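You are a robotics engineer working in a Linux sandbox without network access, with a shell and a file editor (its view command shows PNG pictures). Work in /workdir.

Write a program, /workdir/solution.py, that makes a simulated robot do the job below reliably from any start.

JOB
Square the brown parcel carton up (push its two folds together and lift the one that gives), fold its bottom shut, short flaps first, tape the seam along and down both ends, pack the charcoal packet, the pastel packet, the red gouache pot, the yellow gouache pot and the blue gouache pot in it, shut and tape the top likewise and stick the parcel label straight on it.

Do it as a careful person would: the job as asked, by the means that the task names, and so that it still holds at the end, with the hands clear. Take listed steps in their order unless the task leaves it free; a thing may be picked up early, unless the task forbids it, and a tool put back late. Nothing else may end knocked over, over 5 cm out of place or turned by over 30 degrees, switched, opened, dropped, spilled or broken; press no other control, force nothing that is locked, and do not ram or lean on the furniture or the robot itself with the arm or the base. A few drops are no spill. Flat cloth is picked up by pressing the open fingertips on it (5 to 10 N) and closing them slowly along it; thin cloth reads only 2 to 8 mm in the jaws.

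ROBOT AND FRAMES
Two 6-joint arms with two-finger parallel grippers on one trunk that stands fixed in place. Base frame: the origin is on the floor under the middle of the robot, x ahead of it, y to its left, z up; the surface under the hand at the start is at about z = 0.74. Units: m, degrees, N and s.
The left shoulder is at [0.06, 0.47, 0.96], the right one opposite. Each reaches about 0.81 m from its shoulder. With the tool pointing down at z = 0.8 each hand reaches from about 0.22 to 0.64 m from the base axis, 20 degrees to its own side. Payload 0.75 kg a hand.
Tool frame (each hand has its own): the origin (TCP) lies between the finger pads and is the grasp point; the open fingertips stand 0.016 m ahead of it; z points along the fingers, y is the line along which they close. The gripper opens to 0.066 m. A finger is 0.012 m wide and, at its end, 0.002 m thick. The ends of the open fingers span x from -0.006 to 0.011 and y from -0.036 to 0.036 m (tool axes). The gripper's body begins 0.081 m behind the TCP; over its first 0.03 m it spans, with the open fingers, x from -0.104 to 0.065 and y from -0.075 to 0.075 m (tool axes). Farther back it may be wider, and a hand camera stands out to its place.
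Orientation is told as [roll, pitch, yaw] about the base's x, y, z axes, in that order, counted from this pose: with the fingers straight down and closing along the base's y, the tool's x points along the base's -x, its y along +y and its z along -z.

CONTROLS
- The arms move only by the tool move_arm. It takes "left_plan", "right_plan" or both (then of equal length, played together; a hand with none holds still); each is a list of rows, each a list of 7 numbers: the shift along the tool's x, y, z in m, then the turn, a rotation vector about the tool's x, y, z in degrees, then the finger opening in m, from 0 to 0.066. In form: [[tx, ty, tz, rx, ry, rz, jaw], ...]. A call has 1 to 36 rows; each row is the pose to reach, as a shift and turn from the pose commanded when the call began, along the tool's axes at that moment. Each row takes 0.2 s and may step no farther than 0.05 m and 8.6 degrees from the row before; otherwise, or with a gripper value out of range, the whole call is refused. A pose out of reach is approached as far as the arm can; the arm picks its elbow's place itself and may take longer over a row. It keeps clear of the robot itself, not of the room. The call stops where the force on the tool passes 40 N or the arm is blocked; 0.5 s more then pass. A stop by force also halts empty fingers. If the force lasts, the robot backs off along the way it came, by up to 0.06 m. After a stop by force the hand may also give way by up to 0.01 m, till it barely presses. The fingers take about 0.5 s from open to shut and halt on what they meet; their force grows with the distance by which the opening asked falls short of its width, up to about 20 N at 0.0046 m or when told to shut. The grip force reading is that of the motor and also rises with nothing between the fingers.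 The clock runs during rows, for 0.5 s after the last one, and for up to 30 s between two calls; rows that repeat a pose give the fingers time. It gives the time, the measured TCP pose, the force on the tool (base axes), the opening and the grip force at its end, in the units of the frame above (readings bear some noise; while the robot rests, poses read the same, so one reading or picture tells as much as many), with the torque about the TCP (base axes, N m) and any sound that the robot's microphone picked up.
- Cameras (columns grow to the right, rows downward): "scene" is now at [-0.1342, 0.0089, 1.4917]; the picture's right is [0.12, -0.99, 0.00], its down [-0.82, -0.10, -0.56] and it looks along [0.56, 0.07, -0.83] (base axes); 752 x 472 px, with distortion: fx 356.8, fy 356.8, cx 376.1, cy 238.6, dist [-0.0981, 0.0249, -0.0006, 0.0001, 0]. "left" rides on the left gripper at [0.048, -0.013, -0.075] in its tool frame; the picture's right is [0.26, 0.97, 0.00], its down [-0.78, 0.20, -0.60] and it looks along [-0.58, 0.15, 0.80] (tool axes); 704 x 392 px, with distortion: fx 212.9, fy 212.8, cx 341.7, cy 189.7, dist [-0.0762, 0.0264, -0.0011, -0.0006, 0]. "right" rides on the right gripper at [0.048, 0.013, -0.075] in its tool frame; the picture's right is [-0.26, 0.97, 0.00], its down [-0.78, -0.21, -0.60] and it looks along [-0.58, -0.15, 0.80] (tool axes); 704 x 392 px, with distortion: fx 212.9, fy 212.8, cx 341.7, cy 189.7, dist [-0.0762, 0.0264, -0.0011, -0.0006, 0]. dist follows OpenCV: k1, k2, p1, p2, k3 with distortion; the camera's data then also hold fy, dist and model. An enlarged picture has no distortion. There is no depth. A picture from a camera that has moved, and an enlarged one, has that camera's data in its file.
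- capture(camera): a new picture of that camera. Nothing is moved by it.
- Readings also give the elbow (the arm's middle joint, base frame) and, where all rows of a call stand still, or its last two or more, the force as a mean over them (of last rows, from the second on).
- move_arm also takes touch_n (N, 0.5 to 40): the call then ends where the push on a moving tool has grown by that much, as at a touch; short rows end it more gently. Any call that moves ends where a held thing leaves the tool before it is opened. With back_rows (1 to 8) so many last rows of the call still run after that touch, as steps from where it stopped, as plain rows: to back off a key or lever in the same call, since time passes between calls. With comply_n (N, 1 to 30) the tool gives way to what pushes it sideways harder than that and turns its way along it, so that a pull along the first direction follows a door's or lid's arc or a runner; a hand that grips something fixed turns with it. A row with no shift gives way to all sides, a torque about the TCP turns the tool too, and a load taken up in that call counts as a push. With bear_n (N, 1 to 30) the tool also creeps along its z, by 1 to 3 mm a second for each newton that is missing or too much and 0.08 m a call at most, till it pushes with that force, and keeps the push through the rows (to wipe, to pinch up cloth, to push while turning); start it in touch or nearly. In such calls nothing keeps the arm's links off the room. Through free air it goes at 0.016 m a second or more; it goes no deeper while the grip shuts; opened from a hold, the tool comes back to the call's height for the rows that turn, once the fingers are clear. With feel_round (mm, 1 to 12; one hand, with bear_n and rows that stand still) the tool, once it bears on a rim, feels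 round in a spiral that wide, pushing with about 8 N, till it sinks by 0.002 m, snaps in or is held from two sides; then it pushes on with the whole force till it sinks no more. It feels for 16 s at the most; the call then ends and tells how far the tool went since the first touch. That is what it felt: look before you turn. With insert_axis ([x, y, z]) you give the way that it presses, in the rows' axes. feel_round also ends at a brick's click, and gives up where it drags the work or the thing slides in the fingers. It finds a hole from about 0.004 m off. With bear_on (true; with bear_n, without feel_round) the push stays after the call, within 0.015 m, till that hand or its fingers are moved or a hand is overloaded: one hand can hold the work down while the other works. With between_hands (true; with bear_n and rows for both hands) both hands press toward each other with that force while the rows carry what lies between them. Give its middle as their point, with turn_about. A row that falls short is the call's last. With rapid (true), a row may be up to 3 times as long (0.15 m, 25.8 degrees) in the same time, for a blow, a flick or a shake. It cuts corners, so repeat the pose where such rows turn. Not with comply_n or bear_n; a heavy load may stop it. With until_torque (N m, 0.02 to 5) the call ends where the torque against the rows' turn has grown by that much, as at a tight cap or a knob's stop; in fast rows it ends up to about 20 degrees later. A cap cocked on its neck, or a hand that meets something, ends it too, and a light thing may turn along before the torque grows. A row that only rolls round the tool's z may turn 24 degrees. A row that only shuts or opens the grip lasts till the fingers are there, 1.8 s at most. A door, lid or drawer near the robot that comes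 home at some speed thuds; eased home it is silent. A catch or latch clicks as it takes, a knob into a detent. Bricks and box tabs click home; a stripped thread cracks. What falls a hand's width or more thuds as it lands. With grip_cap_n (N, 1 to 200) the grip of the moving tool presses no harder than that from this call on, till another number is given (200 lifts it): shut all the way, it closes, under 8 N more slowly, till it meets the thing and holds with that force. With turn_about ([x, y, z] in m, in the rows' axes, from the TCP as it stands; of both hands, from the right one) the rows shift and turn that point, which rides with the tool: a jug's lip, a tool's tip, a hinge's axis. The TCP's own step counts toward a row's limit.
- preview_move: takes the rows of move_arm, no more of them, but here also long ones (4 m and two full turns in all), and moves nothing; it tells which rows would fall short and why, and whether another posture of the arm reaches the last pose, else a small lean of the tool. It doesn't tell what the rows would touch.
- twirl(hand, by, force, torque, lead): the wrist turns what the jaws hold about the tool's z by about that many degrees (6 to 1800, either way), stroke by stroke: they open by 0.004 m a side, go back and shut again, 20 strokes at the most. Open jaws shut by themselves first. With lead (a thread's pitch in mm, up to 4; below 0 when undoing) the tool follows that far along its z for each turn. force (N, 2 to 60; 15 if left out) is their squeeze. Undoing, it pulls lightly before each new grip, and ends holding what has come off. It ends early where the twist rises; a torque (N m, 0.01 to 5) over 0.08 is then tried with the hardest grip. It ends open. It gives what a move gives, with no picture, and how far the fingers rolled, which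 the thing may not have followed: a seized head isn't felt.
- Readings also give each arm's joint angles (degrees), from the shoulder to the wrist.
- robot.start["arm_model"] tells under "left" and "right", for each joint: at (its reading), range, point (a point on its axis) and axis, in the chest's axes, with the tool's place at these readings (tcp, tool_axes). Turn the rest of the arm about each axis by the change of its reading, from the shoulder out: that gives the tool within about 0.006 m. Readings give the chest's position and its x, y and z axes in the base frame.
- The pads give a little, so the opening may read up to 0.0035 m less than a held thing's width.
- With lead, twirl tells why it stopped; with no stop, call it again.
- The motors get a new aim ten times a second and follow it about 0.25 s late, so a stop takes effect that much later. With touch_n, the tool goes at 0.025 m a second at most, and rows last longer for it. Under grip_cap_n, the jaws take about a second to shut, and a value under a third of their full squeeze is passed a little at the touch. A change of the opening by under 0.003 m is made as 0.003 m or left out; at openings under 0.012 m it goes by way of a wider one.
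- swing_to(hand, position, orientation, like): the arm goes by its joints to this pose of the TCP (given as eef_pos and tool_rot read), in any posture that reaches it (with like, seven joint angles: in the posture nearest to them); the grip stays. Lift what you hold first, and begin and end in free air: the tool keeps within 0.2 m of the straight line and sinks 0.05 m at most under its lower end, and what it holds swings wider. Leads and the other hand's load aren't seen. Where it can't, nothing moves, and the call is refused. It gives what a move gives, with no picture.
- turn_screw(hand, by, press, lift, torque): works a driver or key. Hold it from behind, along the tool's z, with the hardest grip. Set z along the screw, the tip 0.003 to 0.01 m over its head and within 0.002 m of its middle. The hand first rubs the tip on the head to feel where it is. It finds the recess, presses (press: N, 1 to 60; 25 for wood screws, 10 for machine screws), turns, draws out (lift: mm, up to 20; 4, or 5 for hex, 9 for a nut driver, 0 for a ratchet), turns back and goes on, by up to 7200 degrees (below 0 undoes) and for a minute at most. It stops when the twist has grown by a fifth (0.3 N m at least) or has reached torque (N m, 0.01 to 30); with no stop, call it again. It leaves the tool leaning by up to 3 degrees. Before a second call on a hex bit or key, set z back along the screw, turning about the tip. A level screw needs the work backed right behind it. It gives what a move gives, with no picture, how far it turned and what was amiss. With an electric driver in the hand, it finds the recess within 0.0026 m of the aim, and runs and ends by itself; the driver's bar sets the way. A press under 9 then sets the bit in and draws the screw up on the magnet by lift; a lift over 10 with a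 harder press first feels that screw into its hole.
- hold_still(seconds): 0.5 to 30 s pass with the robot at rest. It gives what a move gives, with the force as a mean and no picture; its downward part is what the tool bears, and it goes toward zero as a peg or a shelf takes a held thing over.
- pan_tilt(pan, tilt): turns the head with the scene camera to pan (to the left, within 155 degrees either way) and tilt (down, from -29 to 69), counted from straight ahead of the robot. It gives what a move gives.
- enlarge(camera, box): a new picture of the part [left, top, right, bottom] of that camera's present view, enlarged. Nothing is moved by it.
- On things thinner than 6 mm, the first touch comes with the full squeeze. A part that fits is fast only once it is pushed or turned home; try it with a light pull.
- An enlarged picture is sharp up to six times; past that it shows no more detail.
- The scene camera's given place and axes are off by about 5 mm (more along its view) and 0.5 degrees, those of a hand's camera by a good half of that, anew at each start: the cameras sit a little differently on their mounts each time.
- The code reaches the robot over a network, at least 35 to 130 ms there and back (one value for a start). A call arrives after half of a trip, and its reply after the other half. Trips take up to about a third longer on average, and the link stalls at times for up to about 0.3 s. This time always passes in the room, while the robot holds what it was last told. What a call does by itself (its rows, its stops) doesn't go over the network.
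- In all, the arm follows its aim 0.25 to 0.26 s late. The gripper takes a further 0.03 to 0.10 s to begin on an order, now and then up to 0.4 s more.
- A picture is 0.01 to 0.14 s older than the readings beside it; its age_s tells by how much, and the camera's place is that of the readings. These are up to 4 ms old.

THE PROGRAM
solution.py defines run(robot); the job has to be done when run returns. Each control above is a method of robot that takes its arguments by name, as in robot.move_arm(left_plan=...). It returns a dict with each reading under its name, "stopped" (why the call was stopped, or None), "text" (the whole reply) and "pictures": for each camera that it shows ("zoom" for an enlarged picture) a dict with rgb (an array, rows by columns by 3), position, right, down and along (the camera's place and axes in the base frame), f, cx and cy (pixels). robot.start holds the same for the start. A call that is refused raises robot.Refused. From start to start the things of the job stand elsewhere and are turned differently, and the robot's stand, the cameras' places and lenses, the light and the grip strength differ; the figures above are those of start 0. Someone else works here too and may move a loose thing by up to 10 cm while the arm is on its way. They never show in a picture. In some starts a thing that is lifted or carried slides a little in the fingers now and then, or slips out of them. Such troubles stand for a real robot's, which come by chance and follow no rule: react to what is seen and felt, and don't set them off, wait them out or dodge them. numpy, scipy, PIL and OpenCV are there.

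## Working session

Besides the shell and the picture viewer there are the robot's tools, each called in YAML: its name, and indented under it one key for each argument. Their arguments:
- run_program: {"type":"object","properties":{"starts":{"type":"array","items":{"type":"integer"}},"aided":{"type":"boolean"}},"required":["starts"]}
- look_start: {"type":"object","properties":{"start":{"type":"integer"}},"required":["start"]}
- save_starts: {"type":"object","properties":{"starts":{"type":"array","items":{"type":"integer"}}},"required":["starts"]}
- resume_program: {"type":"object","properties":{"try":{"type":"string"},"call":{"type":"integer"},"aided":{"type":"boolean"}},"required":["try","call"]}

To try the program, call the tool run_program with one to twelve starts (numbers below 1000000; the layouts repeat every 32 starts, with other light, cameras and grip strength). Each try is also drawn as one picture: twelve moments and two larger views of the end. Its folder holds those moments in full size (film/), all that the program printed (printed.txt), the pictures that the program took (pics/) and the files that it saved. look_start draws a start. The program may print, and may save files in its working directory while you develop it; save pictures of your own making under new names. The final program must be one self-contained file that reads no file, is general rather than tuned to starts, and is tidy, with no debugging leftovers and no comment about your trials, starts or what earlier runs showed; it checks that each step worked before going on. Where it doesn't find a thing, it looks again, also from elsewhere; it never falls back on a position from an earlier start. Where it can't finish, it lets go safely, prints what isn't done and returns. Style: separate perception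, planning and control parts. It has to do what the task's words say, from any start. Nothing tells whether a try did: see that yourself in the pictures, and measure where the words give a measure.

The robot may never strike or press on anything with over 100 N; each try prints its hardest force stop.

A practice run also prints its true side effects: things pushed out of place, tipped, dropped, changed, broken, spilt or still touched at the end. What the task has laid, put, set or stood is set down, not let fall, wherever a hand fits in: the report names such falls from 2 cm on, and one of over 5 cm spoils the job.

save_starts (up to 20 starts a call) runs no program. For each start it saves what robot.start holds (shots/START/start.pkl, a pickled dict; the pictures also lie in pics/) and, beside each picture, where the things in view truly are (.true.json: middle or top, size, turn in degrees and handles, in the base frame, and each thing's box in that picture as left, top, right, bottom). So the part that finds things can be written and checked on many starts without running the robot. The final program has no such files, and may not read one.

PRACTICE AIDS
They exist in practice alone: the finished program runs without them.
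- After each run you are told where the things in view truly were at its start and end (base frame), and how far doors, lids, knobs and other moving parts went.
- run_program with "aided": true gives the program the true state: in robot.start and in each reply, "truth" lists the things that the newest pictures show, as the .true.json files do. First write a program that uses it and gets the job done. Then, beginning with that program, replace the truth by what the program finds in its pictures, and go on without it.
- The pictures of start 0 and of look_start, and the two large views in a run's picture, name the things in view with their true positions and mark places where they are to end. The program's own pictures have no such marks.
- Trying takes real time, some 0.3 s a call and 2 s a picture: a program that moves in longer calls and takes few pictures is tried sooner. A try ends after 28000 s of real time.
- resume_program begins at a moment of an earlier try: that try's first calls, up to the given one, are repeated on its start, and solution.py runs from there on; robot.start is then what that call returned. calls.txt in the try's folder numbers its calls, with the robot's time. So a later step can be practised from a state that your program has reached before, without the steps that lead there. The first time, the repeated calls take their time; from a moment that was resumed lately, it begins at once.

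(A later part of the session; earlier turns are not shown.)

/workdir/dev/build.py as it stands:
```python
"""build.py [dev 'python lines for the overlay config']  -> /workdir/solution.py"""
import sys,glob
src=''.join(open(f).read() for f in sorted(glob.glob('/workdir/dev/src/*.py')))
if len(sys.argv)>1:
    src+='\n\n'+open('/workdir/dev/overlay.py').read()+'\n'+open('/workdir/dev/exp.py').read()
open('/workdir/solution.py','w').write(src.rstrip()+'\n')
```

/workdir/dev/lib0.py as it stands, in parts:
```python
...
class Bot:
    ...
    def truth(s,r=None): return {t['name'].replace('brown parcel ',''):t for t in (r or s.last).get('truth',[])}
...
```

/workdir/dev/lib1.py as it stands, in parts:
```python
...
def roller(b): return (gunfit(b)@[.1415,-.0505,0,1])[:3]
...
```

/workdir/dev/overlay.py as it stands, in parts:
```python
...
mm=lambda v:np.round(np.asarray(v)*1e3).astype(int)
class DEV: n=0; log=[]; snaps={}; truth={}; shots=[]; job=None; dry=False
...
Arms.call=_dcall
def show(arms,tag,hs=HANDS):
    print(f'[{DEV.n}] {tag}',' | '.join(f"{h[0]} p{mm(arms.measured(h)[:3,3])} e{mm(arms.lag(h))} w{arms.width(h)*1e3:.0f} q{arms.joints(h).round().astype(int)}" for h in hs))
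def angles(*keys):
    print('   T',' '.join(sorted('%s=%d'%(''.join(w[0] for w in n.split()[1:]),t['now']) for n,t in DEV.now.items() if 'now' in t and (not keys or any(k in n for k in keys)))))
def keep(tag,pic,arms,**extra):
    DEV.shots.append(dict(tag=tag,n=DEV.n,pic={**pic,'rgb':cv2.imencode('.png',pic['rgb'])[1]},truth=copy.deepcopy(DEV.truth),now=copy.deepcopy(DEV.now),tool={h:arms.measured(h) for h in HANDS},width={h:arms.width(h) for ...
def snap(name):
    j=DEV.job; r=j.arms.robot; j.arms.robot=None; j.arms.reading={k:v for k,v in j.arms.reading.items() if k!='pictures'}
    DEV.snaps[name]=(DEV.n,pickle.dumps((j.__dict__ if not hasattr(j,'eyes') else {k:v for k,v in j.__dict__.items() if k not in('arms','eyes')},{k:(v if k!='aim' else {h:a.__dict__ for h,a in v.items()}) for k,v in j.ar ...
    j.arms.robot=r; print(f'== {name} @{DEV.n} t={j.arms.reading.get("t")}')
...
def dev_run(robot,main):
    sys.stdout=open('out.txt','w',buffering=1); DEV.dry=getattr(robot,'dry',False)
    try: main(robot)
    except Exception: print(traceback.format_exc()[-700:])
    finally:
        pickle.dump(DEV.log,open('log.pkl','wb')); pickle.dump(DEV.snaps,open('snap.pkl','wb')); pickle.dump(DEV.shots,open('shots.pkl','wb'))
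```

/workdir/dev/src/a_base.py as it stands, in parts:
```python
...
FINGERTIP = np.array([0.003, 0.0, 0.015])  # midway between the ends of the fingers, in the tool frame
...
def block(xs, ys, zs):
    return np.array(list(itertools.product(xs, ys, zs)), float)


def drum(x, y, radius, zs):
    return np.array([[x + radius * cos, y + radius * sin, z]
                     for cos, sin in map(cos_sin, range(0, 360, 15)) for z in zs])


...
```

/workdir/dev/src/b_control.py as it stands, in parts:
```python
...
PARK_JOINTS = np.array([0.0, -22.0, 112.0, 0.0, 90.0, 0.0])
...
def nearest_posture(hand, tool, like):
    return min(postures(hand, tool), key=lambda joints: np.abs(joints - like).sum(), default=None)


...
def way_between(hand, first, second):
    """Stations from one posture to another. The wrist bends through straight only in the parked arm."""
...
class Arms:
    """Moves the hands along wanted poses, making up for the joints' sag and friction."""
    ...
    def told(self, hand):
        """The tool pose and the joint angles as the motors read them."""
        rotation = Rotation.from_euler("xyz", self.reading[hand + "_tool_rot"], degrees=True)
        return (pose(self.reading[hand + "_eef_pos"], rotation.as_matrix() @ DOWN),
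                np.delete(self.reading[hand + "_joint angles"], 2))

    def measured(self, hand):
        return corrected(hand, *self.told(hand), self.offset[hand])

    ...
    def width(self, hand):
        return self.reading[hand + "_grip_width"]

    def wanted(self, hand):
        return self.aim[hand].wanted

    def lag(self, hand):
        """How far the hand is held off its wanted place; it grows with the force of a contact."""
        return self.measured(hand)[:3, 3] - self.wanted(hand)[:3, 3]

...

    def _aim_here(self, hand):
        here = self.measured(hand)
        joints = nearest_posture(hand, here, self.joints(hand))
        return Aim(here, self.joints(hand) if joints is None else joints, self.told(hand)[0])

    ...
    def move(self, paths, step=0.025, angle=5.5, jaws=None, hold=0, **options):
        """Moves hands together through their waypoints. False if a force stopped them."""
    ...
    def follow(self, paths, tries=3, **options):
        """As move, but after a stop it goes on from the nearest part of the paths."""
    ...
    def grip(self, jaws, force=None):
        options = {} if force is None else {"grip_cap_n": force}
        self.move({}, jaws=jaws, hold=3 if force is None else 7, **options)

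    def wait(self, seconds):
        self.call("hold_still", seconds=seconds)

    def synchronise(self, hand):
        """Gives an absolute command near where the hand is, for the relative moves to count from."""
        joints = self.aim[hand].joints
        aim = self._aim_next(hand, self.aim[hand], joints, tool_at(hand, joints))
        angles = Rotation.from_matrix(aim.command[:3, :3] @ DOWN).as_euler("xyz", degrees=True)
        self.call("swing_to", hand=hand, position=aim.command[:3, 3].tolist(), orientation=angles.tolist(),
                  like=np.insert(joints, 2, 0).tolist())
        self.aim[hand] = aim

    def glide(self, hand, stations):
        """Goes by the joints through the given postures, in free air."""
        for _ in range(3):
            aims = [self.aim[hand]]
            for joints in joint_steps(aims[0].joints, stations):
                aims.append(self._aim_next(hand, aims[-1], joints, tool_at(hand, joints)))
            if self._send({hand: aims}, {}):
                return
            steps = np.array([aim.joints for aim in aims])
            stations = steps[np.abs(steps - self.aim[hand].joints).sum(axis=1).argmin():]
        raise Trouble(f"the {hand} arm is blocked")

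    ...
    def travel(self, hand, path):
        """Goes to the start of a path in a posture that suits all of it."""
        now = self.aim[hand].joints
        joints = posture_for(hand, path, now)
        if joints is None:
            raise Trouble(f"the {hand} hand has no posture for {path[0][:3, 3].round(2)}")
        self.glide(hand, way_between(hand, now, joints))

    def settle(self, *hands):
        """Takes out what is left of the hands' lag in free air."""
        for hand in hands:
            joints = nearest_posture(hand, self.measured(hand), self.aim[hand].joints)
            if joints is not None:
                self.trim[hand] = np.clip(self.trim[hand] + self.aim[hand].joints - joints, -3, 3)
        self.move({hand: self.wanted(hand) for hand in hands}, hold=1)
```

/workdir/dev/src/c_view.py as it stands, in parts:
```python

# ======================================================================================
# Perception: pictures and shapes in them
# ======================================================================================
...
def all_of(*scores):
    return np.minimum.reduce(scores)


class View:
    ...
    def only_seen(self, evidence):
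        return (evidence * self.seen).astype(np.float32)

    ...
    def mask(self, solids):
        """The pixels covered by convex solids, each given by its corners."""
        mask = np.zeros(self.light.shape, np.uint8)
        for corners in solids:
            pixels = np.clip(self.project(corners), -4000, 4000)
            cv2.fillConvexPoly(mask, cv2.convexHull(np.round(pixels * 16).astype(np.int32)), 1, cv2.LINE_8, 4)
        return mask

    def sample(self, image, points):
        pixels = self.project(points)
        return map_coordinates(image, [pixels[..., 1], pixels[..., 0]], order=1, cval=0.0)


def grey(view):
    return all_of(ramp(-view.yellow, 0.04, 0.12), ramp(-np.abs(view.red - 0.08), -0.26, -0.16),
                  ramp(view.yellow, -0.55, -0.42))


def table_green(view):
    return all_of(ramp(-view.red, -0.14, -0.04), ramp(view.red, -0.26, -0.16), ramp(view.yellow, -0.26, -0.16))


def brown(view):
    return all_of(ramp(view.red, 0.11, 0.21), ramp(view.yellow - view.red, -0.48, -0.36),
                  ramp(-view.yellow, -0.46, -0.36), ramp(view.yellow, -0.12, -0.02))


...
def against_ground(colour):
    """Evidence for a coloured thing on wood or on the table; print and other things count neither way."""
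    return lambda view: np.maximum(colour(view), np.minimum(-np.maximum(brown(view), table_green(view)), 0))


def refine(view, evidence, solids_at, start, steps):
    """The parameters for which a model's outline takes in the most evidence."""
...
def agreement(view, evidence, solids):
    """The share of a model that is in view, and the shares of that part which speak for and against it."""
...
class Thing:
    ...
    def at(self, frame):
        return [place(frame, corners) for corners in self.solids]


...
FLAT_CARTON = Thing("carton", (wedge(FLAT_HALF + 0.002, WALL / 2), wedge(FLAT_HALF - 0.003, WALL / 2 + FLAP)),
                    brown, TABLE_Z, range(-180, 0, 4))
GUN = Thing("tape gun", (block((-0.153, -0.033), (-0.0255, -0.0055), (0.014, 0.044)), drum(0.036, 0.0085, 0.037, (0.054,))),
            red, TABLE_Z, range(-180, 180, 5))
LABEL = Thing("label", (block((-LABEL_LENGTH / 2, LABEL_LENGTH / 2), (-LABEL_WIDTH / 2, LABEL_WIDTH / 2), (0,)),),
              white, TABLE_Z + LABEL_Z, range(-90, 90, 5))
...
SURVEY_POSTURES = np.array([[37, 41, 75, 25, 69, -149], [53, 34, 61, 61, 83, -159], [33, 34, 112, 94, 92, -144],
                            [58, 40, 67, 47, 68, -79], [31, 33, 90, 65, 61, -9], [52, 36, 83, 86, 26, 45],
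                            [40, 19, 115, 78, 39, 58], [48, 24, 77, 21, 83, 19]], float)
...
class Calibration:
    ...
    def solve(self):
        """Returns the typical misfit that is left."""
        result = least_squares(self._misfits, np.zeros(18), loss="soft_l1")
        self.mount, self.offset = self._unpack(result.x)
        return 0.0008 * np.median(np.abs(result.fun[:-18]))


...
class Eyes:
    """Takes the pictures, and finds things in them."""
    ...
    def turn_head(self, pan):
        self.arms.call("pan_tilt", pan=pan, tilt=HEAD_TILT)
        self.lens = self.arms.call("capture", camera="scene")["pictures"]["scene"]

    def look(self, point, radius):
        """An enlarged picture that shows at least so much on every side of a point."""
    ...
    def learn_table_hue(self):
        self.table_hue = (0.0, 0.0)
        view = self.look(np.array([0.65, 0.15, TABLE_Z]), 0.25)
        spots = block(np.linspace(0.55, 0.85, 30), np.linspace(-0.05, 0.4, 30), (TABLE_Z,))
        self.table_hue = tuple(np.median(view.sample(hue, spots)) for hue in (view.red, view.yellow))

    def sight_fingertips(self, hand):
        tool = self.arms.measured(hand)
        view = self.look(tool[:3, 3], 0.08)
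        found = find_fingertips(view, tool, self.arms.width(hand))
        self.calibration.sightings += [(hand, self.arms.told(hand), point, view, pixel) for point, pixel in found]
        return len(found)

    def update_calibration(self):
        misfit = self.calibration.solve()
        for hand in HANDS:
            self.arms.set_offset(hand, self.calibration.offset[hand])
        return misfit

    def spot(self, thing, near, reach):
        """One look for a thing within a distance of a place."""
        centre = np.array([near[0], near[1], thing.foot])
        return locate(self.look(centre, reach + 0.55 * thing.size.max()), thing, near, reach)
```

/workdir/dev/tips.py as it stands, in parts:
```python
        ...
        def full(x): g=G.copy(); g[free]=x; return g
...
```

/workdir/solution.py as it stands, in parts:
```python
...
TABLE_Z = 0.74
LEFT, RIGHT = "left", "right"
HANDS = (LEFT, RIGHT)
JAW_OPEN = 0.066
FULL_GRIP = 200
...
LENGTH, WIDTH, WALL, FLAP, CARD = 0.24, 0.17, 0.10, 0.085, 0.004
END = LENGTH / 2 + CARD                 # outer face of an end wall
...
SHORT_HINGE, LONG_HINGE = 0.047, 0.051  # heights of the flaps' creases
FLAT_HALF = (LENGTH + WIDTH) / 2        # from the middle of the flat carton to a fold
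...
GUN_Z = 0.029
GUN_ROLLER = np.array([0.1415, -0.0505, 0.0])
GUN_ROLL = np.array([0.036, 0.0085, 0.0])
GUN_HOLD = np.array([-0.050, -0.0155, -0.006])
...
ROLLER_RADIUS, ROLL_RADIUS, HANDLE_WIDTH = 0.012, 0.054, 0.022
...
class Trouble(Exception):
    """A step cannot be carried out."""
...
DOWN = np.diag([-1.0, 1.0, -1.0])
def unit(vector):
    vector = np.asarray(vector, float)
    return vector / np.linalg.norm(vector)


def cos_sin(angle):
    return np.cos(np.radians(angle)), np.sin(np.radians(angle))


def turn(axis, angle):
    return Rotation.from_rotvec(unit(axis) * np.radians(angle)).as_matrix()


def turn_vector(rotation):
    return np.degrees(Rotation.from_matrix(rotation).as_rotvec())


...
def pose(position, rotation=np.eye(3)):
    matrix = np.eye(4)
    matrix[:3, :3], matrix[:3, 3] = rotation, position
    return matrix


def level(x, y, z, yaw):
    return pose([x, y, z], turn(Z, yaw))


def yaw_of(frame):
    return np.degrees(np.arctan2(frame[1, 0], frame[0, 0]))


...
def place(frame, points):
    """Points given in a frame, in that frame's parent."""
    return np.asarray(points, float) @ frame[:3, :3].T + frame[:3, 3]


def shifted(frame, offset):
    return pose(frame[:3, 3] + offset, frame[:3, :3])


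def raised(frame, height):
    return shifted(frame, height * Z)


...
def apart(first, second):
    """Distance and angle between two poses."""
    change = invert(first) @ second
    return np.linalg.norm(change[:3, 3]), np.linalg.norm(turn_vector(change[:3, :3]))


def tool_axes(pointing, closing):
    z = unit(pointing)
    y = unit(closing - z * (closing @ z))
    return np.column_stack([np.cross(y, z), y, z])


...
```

```bash
cd /workdir && python3 - <<'E'
s=open('dev/src/c_view.py').read()
s=s.replace('''    return lambda view: np.maximum(colour(view), np.minimum(-np.maximum(brown(view), table_green(view)), 0))
''','''    def evidence(view):
        ground = all_of(np.maximum(brown(view), table_green(view)), -grey(view))
        return np.maximum(colour(view), np.minimum(-ground, 0))

    return evidence
''')
s=s.replace('''# ======================================================================================
# Perception: the robot itself''','''def tube(frame, angle):
    """The carton with all its flaps straight, and its walls at an angle to each other."""
    cos, sin = cos_sin(angle)
    corners = block((-END + 0.001, END - 0.001), (-1, 1), (-WALL / 2 - FLAP, WALL / 2 + FLAP))
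    corners[:, :2] = corners[:, :1] * [1, 0] + corners[:, 1:2] * [cos * WIDTH / 2, sin * WIDTH / 2 + CARD]
    return [place(frame, corners)]


def lying(x, y, yaw, angle=90):
    """The frame of a carton that lies on a long wall, with its bottom flaps toward the robot."""
    return pose([x, y, TABLE_Z + CARD + cos_sin(angle)[1] * WIDTH / 2], turn(Z, yaw) @ turn(X, 90))


class Room:
    """How far places on the table are from anything that is not bare table."""
    CELL, CORNER = 0.004, np.array([0.15, -0.6])

    def __init__(self, view, leaving):
        rows, columns = np.indices((160, 300))
        grid = np.dstack([self.CORNER + self.CELL * np.dstack([rows, columns]), np.full(rows.shape, TABLE_Z)])
        gone = cv2.dilate(view.mask(leaving), np.ones((13, 13), np.uint8)) > 0
        taken = view.sample(((table_green(view) < 0) & view.seen & ~gone).astype(float), grid) > 0.5
        taken = cv2.morphologyEx(taken.astype(np.uint8), cv2.MORPH_OPEN, np.ones((3, 3), np.uint8))
        self.distance = self.CELL * (cv2.distanceTransform(1 - taken, cv2.DIST_L2, 5)
                                     - cv2.distanceTransform(taken, cv2.DIST_L2, 5))

    def around(self, points):
        """The least distance of the points; below zero where they are in something."""
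        cells = (points[:, :2] - self.CORNER) / self.CELL
        return map_coordinates(self.distance, cells.T, order=1, mode="nearest").min()


# ======================================================================================
# Perception: the robot itself''')
s+='''
    def find(self, thing, near, reach=0.11):
        """The frame of a thing. Failing a first look it looks wider, then from other places."""
        frame = self.spot(thing, near, reach)
        if frame is None:
            for hand in self.arms.free_hands():
                self.arms.park(hand)
            frame = self.spot(thing, near, reach + 0.1)
        for pan in (25, -25):
            if frame is None:
                self.turn_head(pan)
                frame = self.spot(thing, near, reach + 0.2)
                self.turn_head(0)
        if frame is None:
            raise Trouble(f"the {thing.name} is not to be seen")
        return frame

    def room(self, leaving):
        """The free room on the table once the given solids have left it."""
        return Room(self.look(np.array([0.42, 0.0, TABLE_Z]), 0.33), leaving)

    def lying_carton(self, x, y, yaw, angle):
        """The frame and wall angle of the opened carton, or None if there is none about there."""
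        view = self.look(lying(x, y, yaw)[:3, 3], 0.26)
        evidence = view.only_seen(brown(view))
        found = refine(view, evidence, lambda guess: tube(lying(*guess), guess[3]), [x, y, yaw, angle],
                       [0.02, 0.02, 6, 8])
        shown, for_it, _ = agreement(view, evidence, tube(lying(*found), found[3]))
        return (lying(*found), found[3]) if shown > 0.4 and for_it > 0.85 else None
'''
open('dev/src/c_view.py','w').write(s)
s=open('dev/src/b_control.py').read()
s=s.replace('''        """Goes by the joints through the given postures, in free air."""
''','''        """Goes by the joints through the given postures, in free air."""
        self.trim[hand] = np.zeros(6)
''')
s=s.replace('''    def _aim_here(self''','''    def free_hands(self):
        """The hands that are empty and up in the air."""
        return [hand for hand in HANDS if self.jaw[hand] > 0.01 and self.wanted(hand)[2, 3] > TABLE_Z + 0.07]

    def _aim_here(self''')
s+='''
    def feel_down(self, hand, depth=0.012):
        """Lowers a hand by small steps until it rests on something. False if it meets nothing."""
        for _ in range(int(depth / 0.002) + 1):
            before = self.measured(hand)[2, 3]
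            if not self.move({hand: raised(self.wanted(hand), -0.002)}, hold=1):
                return False
            if before - self.measured(hand)[2, 3] < 0.0005 and self.lag(hand)[2] > 0.002:
                return True
        return False
'''
open('dev/src/b_control.py','w').write(s)
E
cat > dev/src/d_plan.py <<'E'


# ======================================================================================
# Planning: hand poses
# ======================================================================================

SIGN = {LEFT: -1, RIGHT: 1}  # the end of the carton's x axis at which each hand works


def pitched(direction, pitch):
    cos, sin = cos_sin(pitch)
    return cos * unit(direction) - sin * Z


def level_jaws(direction, pitch):
    """Tool axes along a level direction, pitched down, closing sideways and with the camera underneath."""
    return tool_axes(pitched(direction, pitch), np.cross(Z, direction))


def rolled(rotation, angle):
    return rotation @ turn(Z, angle)


def with_point_at(point, rotation, local):
    """The tool pose that brings a point of the tool frame to a place."""
    return pose(point - rotation @ local, rotation)


def tip_corners(jaw):
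    return FINGERTIP + block((-0.0055, 0.0055), (-jaw / 2 - 0.002, jaw / 2 + 0.002), (0.001,))


def touching(point, normal, rotation, jaw):
    """The fingertips over a point of a surface, with their nearest corner on it."""
    corners = tip_corners(jaw) @ rotation.T
    middle = corners.mean(axis=0)
    return pose(point - middle - normal * ((corners - middle) @ normal).min(), rotation)


def both(poses_of, *arguments):
    """Paths for both hands, from a function of the hand and one waypoint's arguments."""
    return {hand: [poses_of(hand, *values) for values in zip(*arguments)] for hand in HANDS}


# Making room --------------------------------------------------------------------------

GUN_ASIDE = np.array([0.335, -0.29])
SQUARING_PLACE = np.array([0.485, 0.02, -90.0])


def outline(xs, ys, count=12):
    return block(np.linspace(*xs, count), np.linspace(*ys, count), (0.0,))


GUN_BULK = (drum(*GUN_ROLL[:2], ROLL_RADIUS, (0.0, 0.056)), block((-0.155, -0.03), (-0.03, 0.0), (0.0, 0.05)),
            block((-0.04, 0.0), (-0.03, 0.035), (0.0, 0.01)),
            np.vstack([drum(*GUN_ROLLER[:2], 0.016, (0.0, 0.058)), block((0.06,), (-0.03, 0.04), (0.0, 0.058))]))


def gun_hold(gun):
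    """Straight down on the handle, with the hand's camera toward the roller."""
    return gun @ pose(GUN_HOLD + GUN_Z * Z, rolled(DOWN, 180))


def gun_aside(room, gun):
    """Where the gun lies least in the way: near the robot, and as far to the right as there is room."""
    def cost(frame):
        gap = room.around(place(frame, np.vstack(GUN_BULK)))
        return np.linalg.norm(frame[:2, 3] - GUN_ASIDE) + 0.0005 * abs(yaw_of(frame)) - 5 * min(gap, 0.012)

    return min((level(GUN_ASIDE[0], y, TABLE_Z, yaw) for y in np.arange(-0.3, -0.2, 0.005) for yaw in (-6, 0, 6)), key=cost)


def squaring_place(room):
    """Where the flat carton, with the fingers beside both its folds, has room."""
    half = FLAT_HALF + CARD
    needed = np.vstack([outline((-half, half), (-0.137, 0.137), 30), outline((-half - 0.03, -half), (-0.045, 0.045)),
                        outline((half, half + 0.045), (-0.025, 0.025))])

    def cost(change):
        x, y, yaw = SQUARING_PLACE + change
        gap = room.around(place(level(x, y, TABLE_Z, yaw), needed))
        return np.linalg.norm(change * [1, 1, 0.004]) - 5 * min(gap, 0.012)

    changes = block(np.arange(-0.04, 0.021, 0.01), np.arange(-0.05, 0.051, 0.005), (-9, -6, -3, 0, 3, 6, 9))
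    x, y, yaw = SQUARING_PLACE + min(changes, key=cost)
    return level(x, y, TABLE_Z, yaw)


def on_flat_carton(hand, flat, height):
    """The open fingertips over the flat carton's walls."""
    rotation = level_jaws(-SIGN[hand] * flat[:3, 0], 65)
    return touching(place(flat, [SIGN[hand] * 0.125, 0.0, 0.008 + height]), Z, rotation, JAW_OPEN)


# Squaring -----------------------------------------------------------------------------

FRONT_CORNER = FINGERTIP + [-0.0055, 0.0, 0.001]
KNIFE_EDGE = FINGERTIP + [0.0, -JAW_OPEN / 2, 0.001]
OVERBEND = 135


def at_fold(hand, flat, angle, squeeze, height=0.0):
    """The left fingertips at the left fold, or the right hand's lower fingertip at the right one.

    Up to square the right fold rises round the crease next to it. Beyond, it stays and the left fold rises.
    """
    crease = np.array([LENGTH - FLAT_HALF, 0.0, CARD])
    (cos, sin), (cos_over, sin_over) = cos_sin(min(angle, 90)), cos_sin(max(angle - 90, 0))
    right = crease + WIDTH * np.array([cos, 0.0, sin]) - 0.001 * Z
    left = crease + LENGTH * np.array([-cos_over, 0.0, sin_over])
    left += [np.interp(angle, [30, 90], [0, -CARD]), 0.0, np.interp(angle, [30, 90], [0.001, 0.012])]
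    inward = -SIGN[hand] * unit(right - left)
    if hand == LEFT:
        rotation = level_jaws(flat[:3, 0], np.interp(angle, [35, 88, 120], [74, 43, 25]))
        return with_point_at(place(flat, left + squeeze * inward + height * Z), rotation, FRONT_CORNER)
    rotation = tool_axes(pitched(-flat[:3, 0], np.interp(angle, [10, 60, 90, 140], [75, 45, 45, 25])), Z)
    return with_point_at(place(flat, right + squeeze * inward + height * Z), rotation, KNIFE_EDGE)


# Holding the carton by its short flaps ------------------------------------------------

def on_short_flap(hand, carton, slant, shift=0.0, bend=0.0):
    """The jaws round the free edge of a short flap, slanted in its plane from its own direction."""
    (cos, sin), side = cos_sin(bend), SIGN[hand]
    flap = np.array([side * sin, 0.0, cos])
    point = [side * (END - CARD / 2), shift, SHORT_HINGE] + 0.062 * flap
    pointing = -cos_sin(slant)[0] * flap - cos_sin(slant)[1] * Y
    return carton @ pose(point, tool_axes(pointing, np.cross(flap, Y)))


def bottom_up(x, y, yaw):
    """The frame of a carton that stands on the edges of its top flaps."""
    return level(x, y, TABLE_Z + LONG_HINGE + FLAP, yaw)
E
cat > dev/src/e_job.py <<'E'


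# ======================================================================================
# The job
# ======================================================================================

WORK_AREA = {FLAT_CARTON: ([0.37, 0.03], 0.17), GUN: ([0.38, -0.27], 0.16), LABEL: ([0.42, -0.42], 0.15)}


class Job:
    def __init__(self, robot):
        self.arms = Arms(robot)
        self.eyes = Eyes(self.arms)
        self.gun = self.gun_home = self.carton = None

    def reach(self, paths, **options):
        """Brings hands to the start of their paths."""
        for hand, path in paths.items():
            self.arms.travel(hand, path)

    def park(self, hands=HANDS):
        for hand in hands:
            self.arms.park(hand)

    def hover(self, thing, frame, paths_for):
        """Brings the hands near a thing, and again if it has been moved meanwhile. Gives its frame."""
        for _ in range(4):
            self.reach(paths_for(frame))
            before, frame = frame, self.eyes.find(thing, frame[:2, 3])
            moved, turned = apart(before, frame)
            if moved < 0.015 and turned < 10 and not self.arms.parked(*paths_for(frame)):
                return frame
        raise Trouble(f"the {thing.name} does not stay put")

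    # Getting ready --------------------------------------------------------------------

    def calibrate(self):
        arms, eyes = self.arms, self.eyes
        arms.grip({hand: JAW_OPEN for hand in HANDS})
        for hand in HANDS:
            arms.synchronise(hand)
            arms.glide(hand, [PARK_JOINTS])
        eyes.turn_head(0)
        eyes.learn_table_hue()
        for hand in HANDS:
            seen = 0
            for joints in SURVEY_POSTURES:
                arms.glide(hand, [joints, joints])
                seen += eyes.sight_fingertips(hand)
            arms.glide(hand, [PARK_JOINTS])
            if seen < len(SURVEY_POSTURES):
                raise Trouble(f"the {hand} fingertips are not to be seen")
        if eyes.update_calibration() > 0.002:
            raise Trouble("the camera and the arms do not agree")

    def feel_table(self, hand, tool):
        """Touches the table from just above it, and corrects the calibration by what is felt."""
        arms = self.arms
        corners = tip_corners(JAW_OPEN)
        arms.follow({hand: raised(tool, TABLE_Z + 0.002 - place(tool, corners)[:, 2].min())}, step=0.01)
        if arms.feel_down(hand) and place(arms.measured(hand), corners)[:, 2].min() < TABLE_Z + 0.0055:
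            self.eyes.calibration.touches += [(hand, arms.told(hand), corners, TABLE_Z)] * 3
            self.eyes.update_calibration()
        arms.move({hand: raised(tool, 0.015)}, step=0.01)

    def draw_gun_aside(self):
        arms, eyes = self.arms, self.eyes
        gun = self.hover(GUN, eyes.find(GUN, *WORK_AREA[GUN]),
                         lambda frame: {RIGHT: [raised(gun_hold(frame), 0.1), gun_hold(frame)]})
        self.gun_home = gun
        arms.park(RIGHT)
        self.gun = gun_aside(eyes.room([place(gun, corners) for corners in GUN_BULK]), gun)
        self.grasp_gun(gun)
        arms.follow({RIGHT: gun_hold(self.gun)}, step=0.012)
        self.let_go_of_gun()

    def grasp_gun(self, gun, force=FULL_GRIP):
        arms = self.arms
        gun = self.hover(GUN, gun, lambda frame: {RIGHT: [raised(gun_hold(frame), 0.1), gun_hold(frame)]})
        arms.follow({RIGHT: [raised(gun_hold(gun), 0.05), gun_hold(gun)]}, step=0.015)
        arms.grip({RIGHT: 0.0}, force)
        if abs(arms.width(RIGHT) - HANDLE_WIDTH) > 0.005:
            raise Trouble("the gun's handle is not in the jaws")
        return gun

    def let_go_of_gun(self):
        self.arms.grip({RIGHT: JAW_OPEN})
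        self.arms.follow({RIGHT: raised(self.arms.wanted(RIGHT), 0.12)})

    def lay_carton_ready(self):
        """Slides the flat carton to where the fingers can get at both folds. Gives its frame."""
        arms, eyes = self.arms, self.eyes
        self.park()
        flat = eyes.find(FLAT_CARTON, *WORK_AREA[FLAT_CARTON])
        goal = squaring_place(eyes.room(FLAT_CARTON.at(flat)))
        for attempt in range(4):
            moved, turned = apart(flat, goal)
            if moved < 0.008 + 0.004 * attempt and turned < 3 + attempt:
                return flat
            flat = self.hover(FLAT_CARTON, flat, lambda frame: both(on_flat_carton, [frame, frame, goal], [0.08, 0, 0]))
            arms.follow(both(on_flat_carton, [flat] * 2, [0.02, -0.004]), step=0.012)
            show(arms, 'pressed')
            arms.follow(both(on_flat_carton, [goal], [-0.004]), step=0.012, angle=2)
            show(arms, 'dragged')
            arms.follow(both(on_flat_carton, [goal], [0.08]))
            flat = eyes.find(FLAT_CARTON, goal[:2, 3], 0.15)
            print('flat', mm(flat[:2, 3]), yaw_of(flat).round(1), 'goal', mm(goal[:2, 3]), yaw_of(goal).round(1))
        raise Trouble("the flat carton cannot be slid into the clear")

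    # Squaring -------------------------------------------------------------------------

    def open_carton(self, flat, height):
        """Pushes the folds together and lifts the right one, to well beyond square for the creases to set."""
        arms = self.arms

        def folds(angles, squeezes):
            return both(lambda hand, angle, squeeze: at_fold(hand, flat, angle, squeeze, height * (hand == RIGHT)),
                        angles, squeezes)

        beside = folds([2], [-0.012])
        arms.follow({hand: [raised(path[0], 0.06), raised(path[0], 0.02)] for hand, path in beside.items()})
        for hand in HANDS:
            self.feel_table(hand, beside[hand][0])
        for _ in range(3):
            arms.follow(folds([2, 2], [-0.008, -0.003]), step=0.005, hold=1)
            show(arms, 'beside')
            if max(abs(arms.lag(hand)[2]) for hand in HANDS) < 0.001:
                break
            arms.take_up_lag(*HANDS)
            arms.follow({hand: raised(path[0], 0.012) for hand, path in beside.items()})
        arms.follow(folds([2], [0.012]), step=0.005, hold=1)
        show(arms, 'pre'); angles('wall')
        for rising in np.array_split(np.arange(4, 91, 2), 4):
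            arms.follow(folds(rising, np.interp(rising, [35, 90], [0.012, 0.007])), step=0.012)
            show(arms, 'th%d' % rising[-1]); angles('wall')
        beyond = np.arange(95, OVERBEND + 1, 5)
        arms.follow(folds(beyond, [0.005] * len(beyond)), step=0.015)
        show(arms, 'over'); angles('wall')
        arms.wait(30)
        back = np.arange(OVERBEND - 5, 84, -5)
        arms.follow(folds(back, np.interp(back, [105, 110], [0.001, 0.003])), step=0.015)
        along = flat[:3, 0]
        arms.follow({LEFT: [shifted(arms.wanted(LEFT), offset) for offset in (0.03 * (Z - along), 0.15 * Z - 0.05 * along)],
                     RIGHT: [shifted(arms.wanted(RIGHT), offset) for offset in (0.04 * along, 0.06 * (Z + along))]},
                    step=0.012)
        angles('wall')
E
python3 - <<'E'
s=open('/workdir/dev/src/b_control.py').read()
i=s.index('    def settle(self'); j=s.index('    def feel_down')
s=s[:i]+'''    def take_up_lag(self, *hands):
        """From the next move on, makes up for what the hands now lag by in free air."""
        for hand in hands:
            joints = nearest_posture(hand, self.measured(hand), self.aim[hand].joints)
            if joints is not None:
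                self.trim[hand] = np.clip(self.trim[hand] + self.aim[hand].joints - joints, -3, 3)

'''+s[j:]
s=s.replace('''        joints = self.aim[hand].joints
        if np.abs(joints[:3] - PARK_JOINTS[:3]).max() > 5:
            self.glide(hand, way_between(hand, joints, parked(joints)))
''','''        joints = self.aim[hand].joints
        if not self.parked(hand):
            self.glide(hand, [parked(joints)])

    def parked(self, *hands):
        return any(np.abs(self.aim[hand].joints[:3] - PARK_JOINTS[:3]).max() < 5 for hand in hands)
''')
open('/workdir/dev/src/b_control.py','w').write(s)
E
cat > dev/exp.py <<'E'
_look=Eyes.look
def _dlook(s,point,radius):
    c=s.arms.call
    def cc(name,**kw):
        r=c(name,**kw); keep(sys._getframe(3).f_code.co_name,r['pictures']['zoom'],s.arms,mount=s.calibration.mount,hue=s.table_hue,q={h:s.arms.joints(h) for h in HANDS}); return r
    s.arms.call=cc
    try: return _look(s,point,radius)
    finally: del s.arms.call
Eyes.look=_dlook
def cal(J): c=J.eyes.calibration; print('cal',len(c.sightings),'%.2f'%(c.solve()*1e3),mm(c.mount[:3,3]),turn_vector(c.mount[:3,:3]).round(1),c.offset[LEFT].round(1),c.offset[RIGHT].round(1))
def main(robot):
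    J=DEV.job=Job(robot); A=J.arms
    J.calibrate(); cal(J); snap('cal')
    J.draw_gun_aside(); t=DEV.truth.get('red tape gun',{}); print('gun',mm(J.gun_home[:2,3]),mm(J.gun[:2,3]),yaw_of(J.gun).round(),t.get('centre'),t.get('yaw')); snap('gun')
    flat=J.lay_carton_ready(); t=DEV.truth.get('carton'); print(t and (np.array(t['centre'][:2])+.085*np.array(cos_sin(t['yaw'])),t['yaw'])); J.flat=flat; snap('flat')
    J.reach(both(lambda h,a,z:raised(at_fold(h,flat,a,0),z),[2,2,30,60,90,135],[.08,0,0,0,0,0]))
    J.open_carton(flat,0); cal(J)
    c=place(flat,[LENGTH/2-FLAT_HALF,0,0]); r=J.eyes.lying_carton(c[0],c[1],yaw_of(flat),85)
    print(r and (mm(r[0][:3,3]),yaw_of(r[0]),r[1]),[DEV.truth[k]['centre'] for k in('carton','carton back wall')],DEV.truth['carton']['yaw']); J.carton=r and r[0]; snap('open')
def run(robot): dev_run(robot,main)
E
python3 dev/t_things.py | grep -c none; sed -i 's/^def show(arms,tag,hs=HANDS):/def show(arms,tag,hs=HANDS,q=False):/; s/ q{arms.joints(h).round().astype(int)}" for h in hs))/"+(f" q{arms.joints(h).round().astype(int)}" if q else "") for h in hs))/' dev/overlay.py; python3 dev/build.py dev; python3 -c "import ast;ast.parse(open('solution.py').read())"
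```

```text
2
```

run_program:
  starts: [1,5,6,9]
  aided: true

```text
start 1: the program ran to its end; ended at 77 s after 42 calls; force stops 0; side effects: none; picture: runs/045_start1/film.png
truly, at the start (base frame, m): brown parcel carton middle [0.402, 0.136, 0.742], turned -91.0 degrees; charcoal packet middle [0.321, 0.366, 0.76], turned 102.0 degrees; brown parcel carton inside top [0.358, 0.137, 0.828], turned -91.0 degrees; pastel packet middle [0.404, 0.384, 0.759], turned 102.0 degrees; red gouache pot middle [0.556, 0.462, 0.774], turned 102.0 degrees; yellow gouache pot middle [0.575, 0.374, 0.774], turned 102.0 degrees; blue gouache pot middle [0.492, 0.403, 0.774], turned 102.0 degrees; parcel label middle [0.46, -0.404, 0.815], turned -91.0 degrees; brown parcel carton back wall middle [0.4, -0.034, 0.752], turned to 178.0 degrees (shut 90.0, open 0.0); brown parcel carton back bottom flap middle [0.306, -0.032, 0.752], turned to 0.0 degrees (shut 90.0, open 0.0); brown parcel carton back top flap middle [0.493, -0.035, 0.752], turned to 0.0 degrees (shut 90.0, open 0.0); brown parcel carton front bottom flap middle [0.308, 0.138, 0.742], turned to 0.0 degrees (shut 90.0, open 0.0); brown parcel carton left bottom flap middle [0.313, 0.173, 0.749], turned to 0.0 degrees (shut 90.0, open 0.0); brown parcel carton left wall middle [0.403, 0.171, 0.749], turned to 2.0 degrees (shut 90.0, open 0.0); red tape gun middle [0.376, -0.222, 0.769], turned 3.0 degrees; brown parcel carton front top flap middle [0.496, 0.135, 0.742], turned to 0.0 degrees (shut 90.0, open 0.0)
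truly, at the end (base frame, m): brown parcel carton middle [0.402, 0.136, 0.742], turned -91.0 degrees; charcoal packet middle [0.321, 0.366, 0.76], turned 102.0 degrees; brown parcel carton inside top [0.358, 0.137, 0.828], turned -91.0 degrees; pastel packet middle [0.404, 0.384, 0.759], turned 102.0 degrees; red gouache pot middle [0.556, 0.462, 0.774], turned 102.0 degrees; yellow gouache pot middle [0.575, 0.374, 0.774], turned 102.0 degrees; blue gouache pot middle [0.492, 0.403, 0.774], turned 102.0 degrees; parcel label middle [0.46, -0.404, 0.815], turned -91.0 degrees; label feeder middle [0.486, -0.405, 0.777], turned -91.0 degrees; parcel goods board middle [0.444, 0.392, 0.744], turned 102.0 degrees; red tape gun middle [0.376, -0.222, 0.769], turned 3.0 degrees; brown parcel carton left bottom flap middle [0.313, 0.173, 0.749], turned to 0.0 degrees (shut 90.0, open 0.0); brown parcel carton left wall middle [0.403, 0.171, 0.749], turned to 2.0 degrees (shut 90.0, open 0.0)
truly, parts that move: brown parcel carton back wall turns from 90 (shut) to 0 (open) degrees: 178 at the start, 178 to 178 on the way, 178 at the end; brown parcel carton back bottom flap turns from 90 (shut) to 0 (open) degrees: 0 at the start, 0 to 0 on the way, 0 at the end; brown parcel carton back top flap turns from 90 (shut) to 0 (open) degrees: 0 at the start, 0 to 0 on the way, 0 at the end; brown parcel carton front bottom flap turns from 90 (shut) to 0 (open) degrees: 0 at the start, 0 to 0 on the way, 0 at the end; brown parcel carton left bottom flap turns from 90 (shut) to 0 (open) degrees: 0 at the start, 0 to 0 on the way, 0 at the end; brown parcel carton left wall turns from 90 (shut) to 0 (open) degrees: 2 at the start, 2 to 2 on the way, 2 at the end; brown parcel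 carton front top flap turns from 90 (shut) to 0 (open) degrees: 0 at the start, 0 to 0 on the way, 0 at the end; brown parcel carton left top flap turns from 90 (shut) to 0 (open) degrees: 0 at the start, 0 to 0 on the way, 0 at the end

start 5: the program ran to its end; ended at 77 s after 42 calls; force stops 0; side effects: none; picture: runs/045_start5/film.png
truly, at the start (base frame, m): charcoal packet middle [0.528, 0.525, 0.76], turned -59.0 degrees; brown parcel carton inside top [0.344, 0.167, 0.828], turned -107.0 degrees; pastel packet middle [0.456, 0.481, 0.759], turned -59.0 degrees; red gouache pot middle [0.338, 0.357, 0.774], turned -59.0 degrees; yellow gouache pot middle [0.291, 0.434, 0.774], turned -59.0 degrees; blue gouache pot middle [0.379, 0.434, 0.774], turned -59.0 degrees; parcel label middle [0.418, -0.401, 0.815], turned -92.0 degrees; brown parcel carton back bottom flap middle [0.248, 0.018, 0.752], turned to 0.0 degrees (shut 90.0, open 0.0); brown parcel carton back wall middle [0.338, -0.009, 0.752], turned to 178.0 degrees (shut 90.0, open 0.0); brown parcel carton back top flap middle [0.428, -0.036, 0.752], turned to 0.0 degrees (shut 90.0, open 0.0); brown parcel carton front bottom flap middle [0.297, 0.181, 0.742], turned to 0.0 degrees (shut 90.0, open 0.0); brown parcel carton left bottom flap middle [0.311, 0.213, 0.749], turned to 0.0 degrees (shut 90.0, open 0.0); brown parcel carton left wall middle [0.397, 0.187, 0.749], turned to 2.0 degrees (shut 90.0, open 0.0); brown parcel carton front top flap middle [0.477, 0.127, 0.742], turned to 0.0 degrees (shut 90.0, open 0.0); brown parcel carton left top flap middle [0.483, 0.161, 0.749], turned to 0.0 degrees (shut 90.0, open 0.0); parcel goods board middle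 [0.421, 0.46, 0.744], turned -59.0 degrees
truly, at the end (base frame, m): charcoal packet middle [0.528, 0.525, 0.76], turned -59.0 degrees; brown parcel carton inside top [0.344, 0.167, 0.828], turned -107.0 degrees; pastel packet middle [0.456, 0.481, 0.759], turned -59.0 degrees; red gouache pot middle [0.338, 0.357, 0.774], turned -59.0 degrees; yellow gouache pot middle [0.291, 0.434, 0.774], turned -59.0 degrees; blue gouache pot middle [0.379, 0.434, 0.774], turned -59.0 degrees; parcel label middle [0.418, -0.401, 0.815], turned -92.0 degrees; label feeder middle [0.444, -0.402, 0.777], turned -92.0 degrees; parcel goods board middle [0.421, 0.46, 0.744], turned -59.0 degrees; red tape gun middle [0.418, -0.254, 0.769], turned -2.0 degrees; brown parcel carton left bottom flap middle [0.311, 0.213, 0.749], turned to 0.0 degrees (shut 90.0, open 0.0); brown parcel carton front bottom flap middle [0.297, 0.181, 0.742], turned to 0.0 degrees (shut 90.0, open 0.0); brown parcel carton left wall middle [0.397, 0.187, 0.749], turned to 2.0 degrees (shut 90.0, open 0.0)
truly, parts that move: brown parcel carton back bottom flap turns from 90 (shut) to 0 (open) degrees: 0 at the start, 0 to 0 on the way, 0 at the end; brown parcel carton back wall turns from 90 (shut) to 0 (open) degrees: 178 at the start, 178 to 178 on the way, 178 at the end; brown parcel carton back top flap turns from 90 (shut) to 0 (open) degrees: 0 at the start, 0 to 0 on the way, 0 at the end; brown parcel carton front bottom flap turns from 90 (shut) to 0 (open) degrees: 0 at the start, 0 to 0 on the way, 0 at the end; brown parcel carton left bottom flap turns from 90 (shut) to 0 (open) degrees: 0 at the start, 0 to 0 on the way, 0 at the end; brown parcel carton left wall turns from 90 (shut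) to 0 (open) degrees: 2 at the start, 2 to 2 on the way, 2 at the end; brown parcel carton front top flap turns from 90 (shut) to 0 (open) degrees: 0 at the start, 0 to 0 on the way, 0 at the end; brown parcel carton left top flap turns from 90 (shut) to 0 (open) degrees: 0 at the start, 0 to 0 on the way, 0 at the end

start 6: the program ran to its end; ended at 78 s after 42 calls; force stops 0; side effects: none; picture: runs/045_start6/film.png
truly, at the start (base frame, m): brown parcel carton middle [0.37, 0.084, 0.742], turned -67.0 degrees; charcoal packet middle [0.494, 0.353, 0.76], turned -87.0 degrees; brown parcel carton inside top [0.329, 0.067, 0.828], turned -67.0 degrees; pastel packet middle [0.409, 0.348, 0.759], turned -87.0 degrees; red gouache pot middle [0.246, 0.295, 0.774], turned -87.0 degrees; yellow gouache pot middle [0.242, 0.385, 0.774], turned -87.0 degrees; blue gouache pot middle [0.319, 0.344, 0.774], turned -87.0 degrees; parcel label middle [0.413, -0.478, 0.815], turned -77.0 degrees; brown parcel carton back bottom flap middle [0.351, -0.109, 0.752], turned to 0.0 degrees (shut 90.0, open 0.0); brown parcel carton front bottom flap middle [0.284, 0.047, 0.742], turned to 0.0 degrees (shut 90.0, open 0.0); brown parcel carton back wall middle [0.437, -0.072, 0.752], turned to 178.0 degrees (shut 90.0, open 0.0); brown parcel carton left bottom flap middle [0.273, 0.081, 0.749], turned to 0.0 degrees (shut 90.0, open 0.0); brown parcel carton left wall middle [0.356, 0.117, 0.749], turned to 2.0 degrees (shut 90.0, open 0.0); brown parcel carton back top flap middle [0.523, -0.035, 0.752], turned to 0.0 degrees (shut 90.0, open 0.0); brown parcel carton front top flap middle [0.456, 0.121, 0.742], turned to 0.0 degrees (shut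 90.0, open 0.0); brown parcel carton left top flap middle [0.439, 0.152, 0.749], turned to 0.0 degrees (shut 90.0, open 0.0)
truly, at the end (base frame, m): brown parcel carton middle [0.37, 0.084, 0.742], turned -67.0 degrees; charcoal packet middle [0.494, 0.353, 0.76], turned -87.0 degrees; brown parcel carton inside top [0.329, 0.067, 0.828], turned -67.0 degrees; pastel packet middle [0.409, 0.348, 0.759], turned -87.0 degrees; red gouache pot middle [0.246, 0.295, 0.774], turned -87.0 degrees; yellow gouache pot middle [0.242, 0.385, 0.774], turned -87.0 degrees; blue gouache pot middle [0.319, 0.344, 0.774], turned -87.0 degrees; parcel label middle [0.413, -0.478, 0.815], turned -77.0 degrees; label feeder middle [0.438, -0.472, 0.777], turned -77.0 degrees; parcel goods board middle [0.369, 0.347, 0.744], turned -87.0 degrees; red tape gun middle [0.361, -0.285, 0.769], turned -3.0 degrees
truly, parts that move: brown parcel carton back bottom flap turns from 90 (shut) to 0 (open) degrees: 0 at the start, 0 to 0 on the way, 0 at the end; brown parcel carton front bottom flap turns from 90 (shut) to 0 (open) degrees: 0 at the start, 0 to 0 on the way, 0 at the end; brown parcel carton back wall turns from 90 (shut) to 0 (open) degrees: 178 at the start, 178 to 178 on the way, 178 at the end; brown parcel carton left bottom flap turns from 90 (shut) to 0 (open) degrees: 0 at the start, 0 to 0 on the way, 0 at the end; brown parcel carton left wall turns from 90 (shut) to 0 (open) degrees: 2 at the start, 2 to 2 on the way, 2 at the end; brown parcel carton back top flap turns from 90 (shut) to 0 (open) degrees: 0 at the start, 0 to 0 on the way, 0 at the end; brown parcel carton front top flap turns from 90 (shut) to 0 (open) degrees: 0 at the start, 0 to 0 on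 the way, 0 at the end; brown parcel carton left top flap turns from 90 (shut) to 0 (open) degrees: 0 at the start, 0 to 0 on the way, 0 at the end

start 9: the program ran to its end; ended at 78 s after 42 calls; force stops 0; side effects: none; picture: runs/045_start9/film.png
truly, at the start (base frame, m): brown parcel carton middle [0.339, 0.105, 0.742], turned -90.0 degrees; charcoal packet middle [0.316, 0.402, 0.76], turned 75.0 degrees; brown parcel carton inside top [0.294, 0.105, 0.828], turned -90.0 degrees; pastel packet middle [0.398, 0.38, 0.759], turned 75.0 degrees; red gouache pot middle [0.569, 0.38, 0.774], turned 75.0 degrees; yellow gouache pot middle [0.545, 0.293, 0.774], turned 75.0 degrees; blue gouache pot middle [0.485, 0.356, 0.774], turned 75.0 degrees; parcel label middle [0.481, -0.475, 0.815], turned -80.0 degrees; brown parcel carton back wall middle [0.339, -0.064, 0.752], turned to 178.0 degrees (shut 90.0, open 0.0); brown parcel carton back top flap middle [0.433, -0.064, 0.752], turned to 0.0 degrees (shut 90.0, open 0.0); brown parcel carton back bottom flap middle [0.245, -0.065, 0.752], turned to 0.0 degrees (shut 90.0, open 0.0); brown parcel carton left wall middle [0.339, 0.141, 0.749], turned to 2.0 degrees (shut 90.0, open 0.0); brown parcel carton front top flap middle [0.433, 0.106, 0.742], turned to 0.0 degrees (shut 90.0, open 0.0); brown parcel carton left top flap middle [0.429, 0.141, 0.749], turned to 0.0 degrees (shut 90.0, open 0.0); brown parcel carton front bottom flap middle [0.245, 0.105, 0.742], turned to 0.0 degrees (shut 90.0, open 0.0); brown parcel carton left bottom flap middle [0.249, 0.14, 0.749], turned to 0.0 degrees (shut 90.0, open 0.0)
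truly, at the end (base frame, m): brown parcel carton middle [0.339, 0.105, 0.742], turned -90.0 degrees; charcoal packet middle [0.316, 0.402, 0.76], turned 75.0 degrees; brown parcel carton inside top [0.294, 0.105, 0.828], turned -90.0 degrees; pastel packet middle [0.398, 0.38, 0.759], turned 75.0 degrees; red gouache pot middle [0.569, 0.38, 0.774], turned 75.0 degrees; yellow gouache pot middle [0.545, 0.293, 0.774], turned 75.0 degrees; blue gouache pot middle [0.485, 0.356, 0.774], turned 75.0 degrees; parcel label middle [0.481, -0.475, 0.815], turned -80.0 degrees; label feeder middle [0.507, -0.47, 0.777], turned -80.0 degrees; parcel goods board middle [0.437, 0.369, 0.744], turned 75.0 degrees; red tape gun middle [0.408, -0.287, 0.769], turned 2.0 degrees
truly, parts that move: brown parcel carton back wall turns from 90 (shut) to 0 (open) degrees: 178 at the start, 178 to 178 on the way, 178 at the end; brown parcel carton back top flap turns from 90 (shut) to 0 (open) degrees: 0 at the start, 0 to 0 on the way, 0 at the end; brown parcel carton back bottom flap turns from 90 (shut) to 0 (open) degrees: 0 at the start, 0 to 0 on the way, 0 at the end; brown parcel carton left wall turns from 90 (shut) to 0 (open) degrees: 2 at the start, 2 to 2 on the way, 2 at the end; brown parcel carton front top flap turns from 90 (shut) to 0 (open) degrees: 0 at the start, 0 to 0 on the way, 0 at the end; brown parcel carton left top flap turns from 90 (shut) to 0 (open) degrees: 0 at the start, 0 to 0 on the way, 0 at the end; brown parcel carton front bottom flap turns from 90 (shut) to 0 (open) degrees: 0 at the start, 0 to 0 on the way, 0 at the end; brown parcel carton left bottom flap turns from 90 (shut) to 0 (open) degrees: 0 at the start, 0 to 0 on the way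, 0 at the end
```

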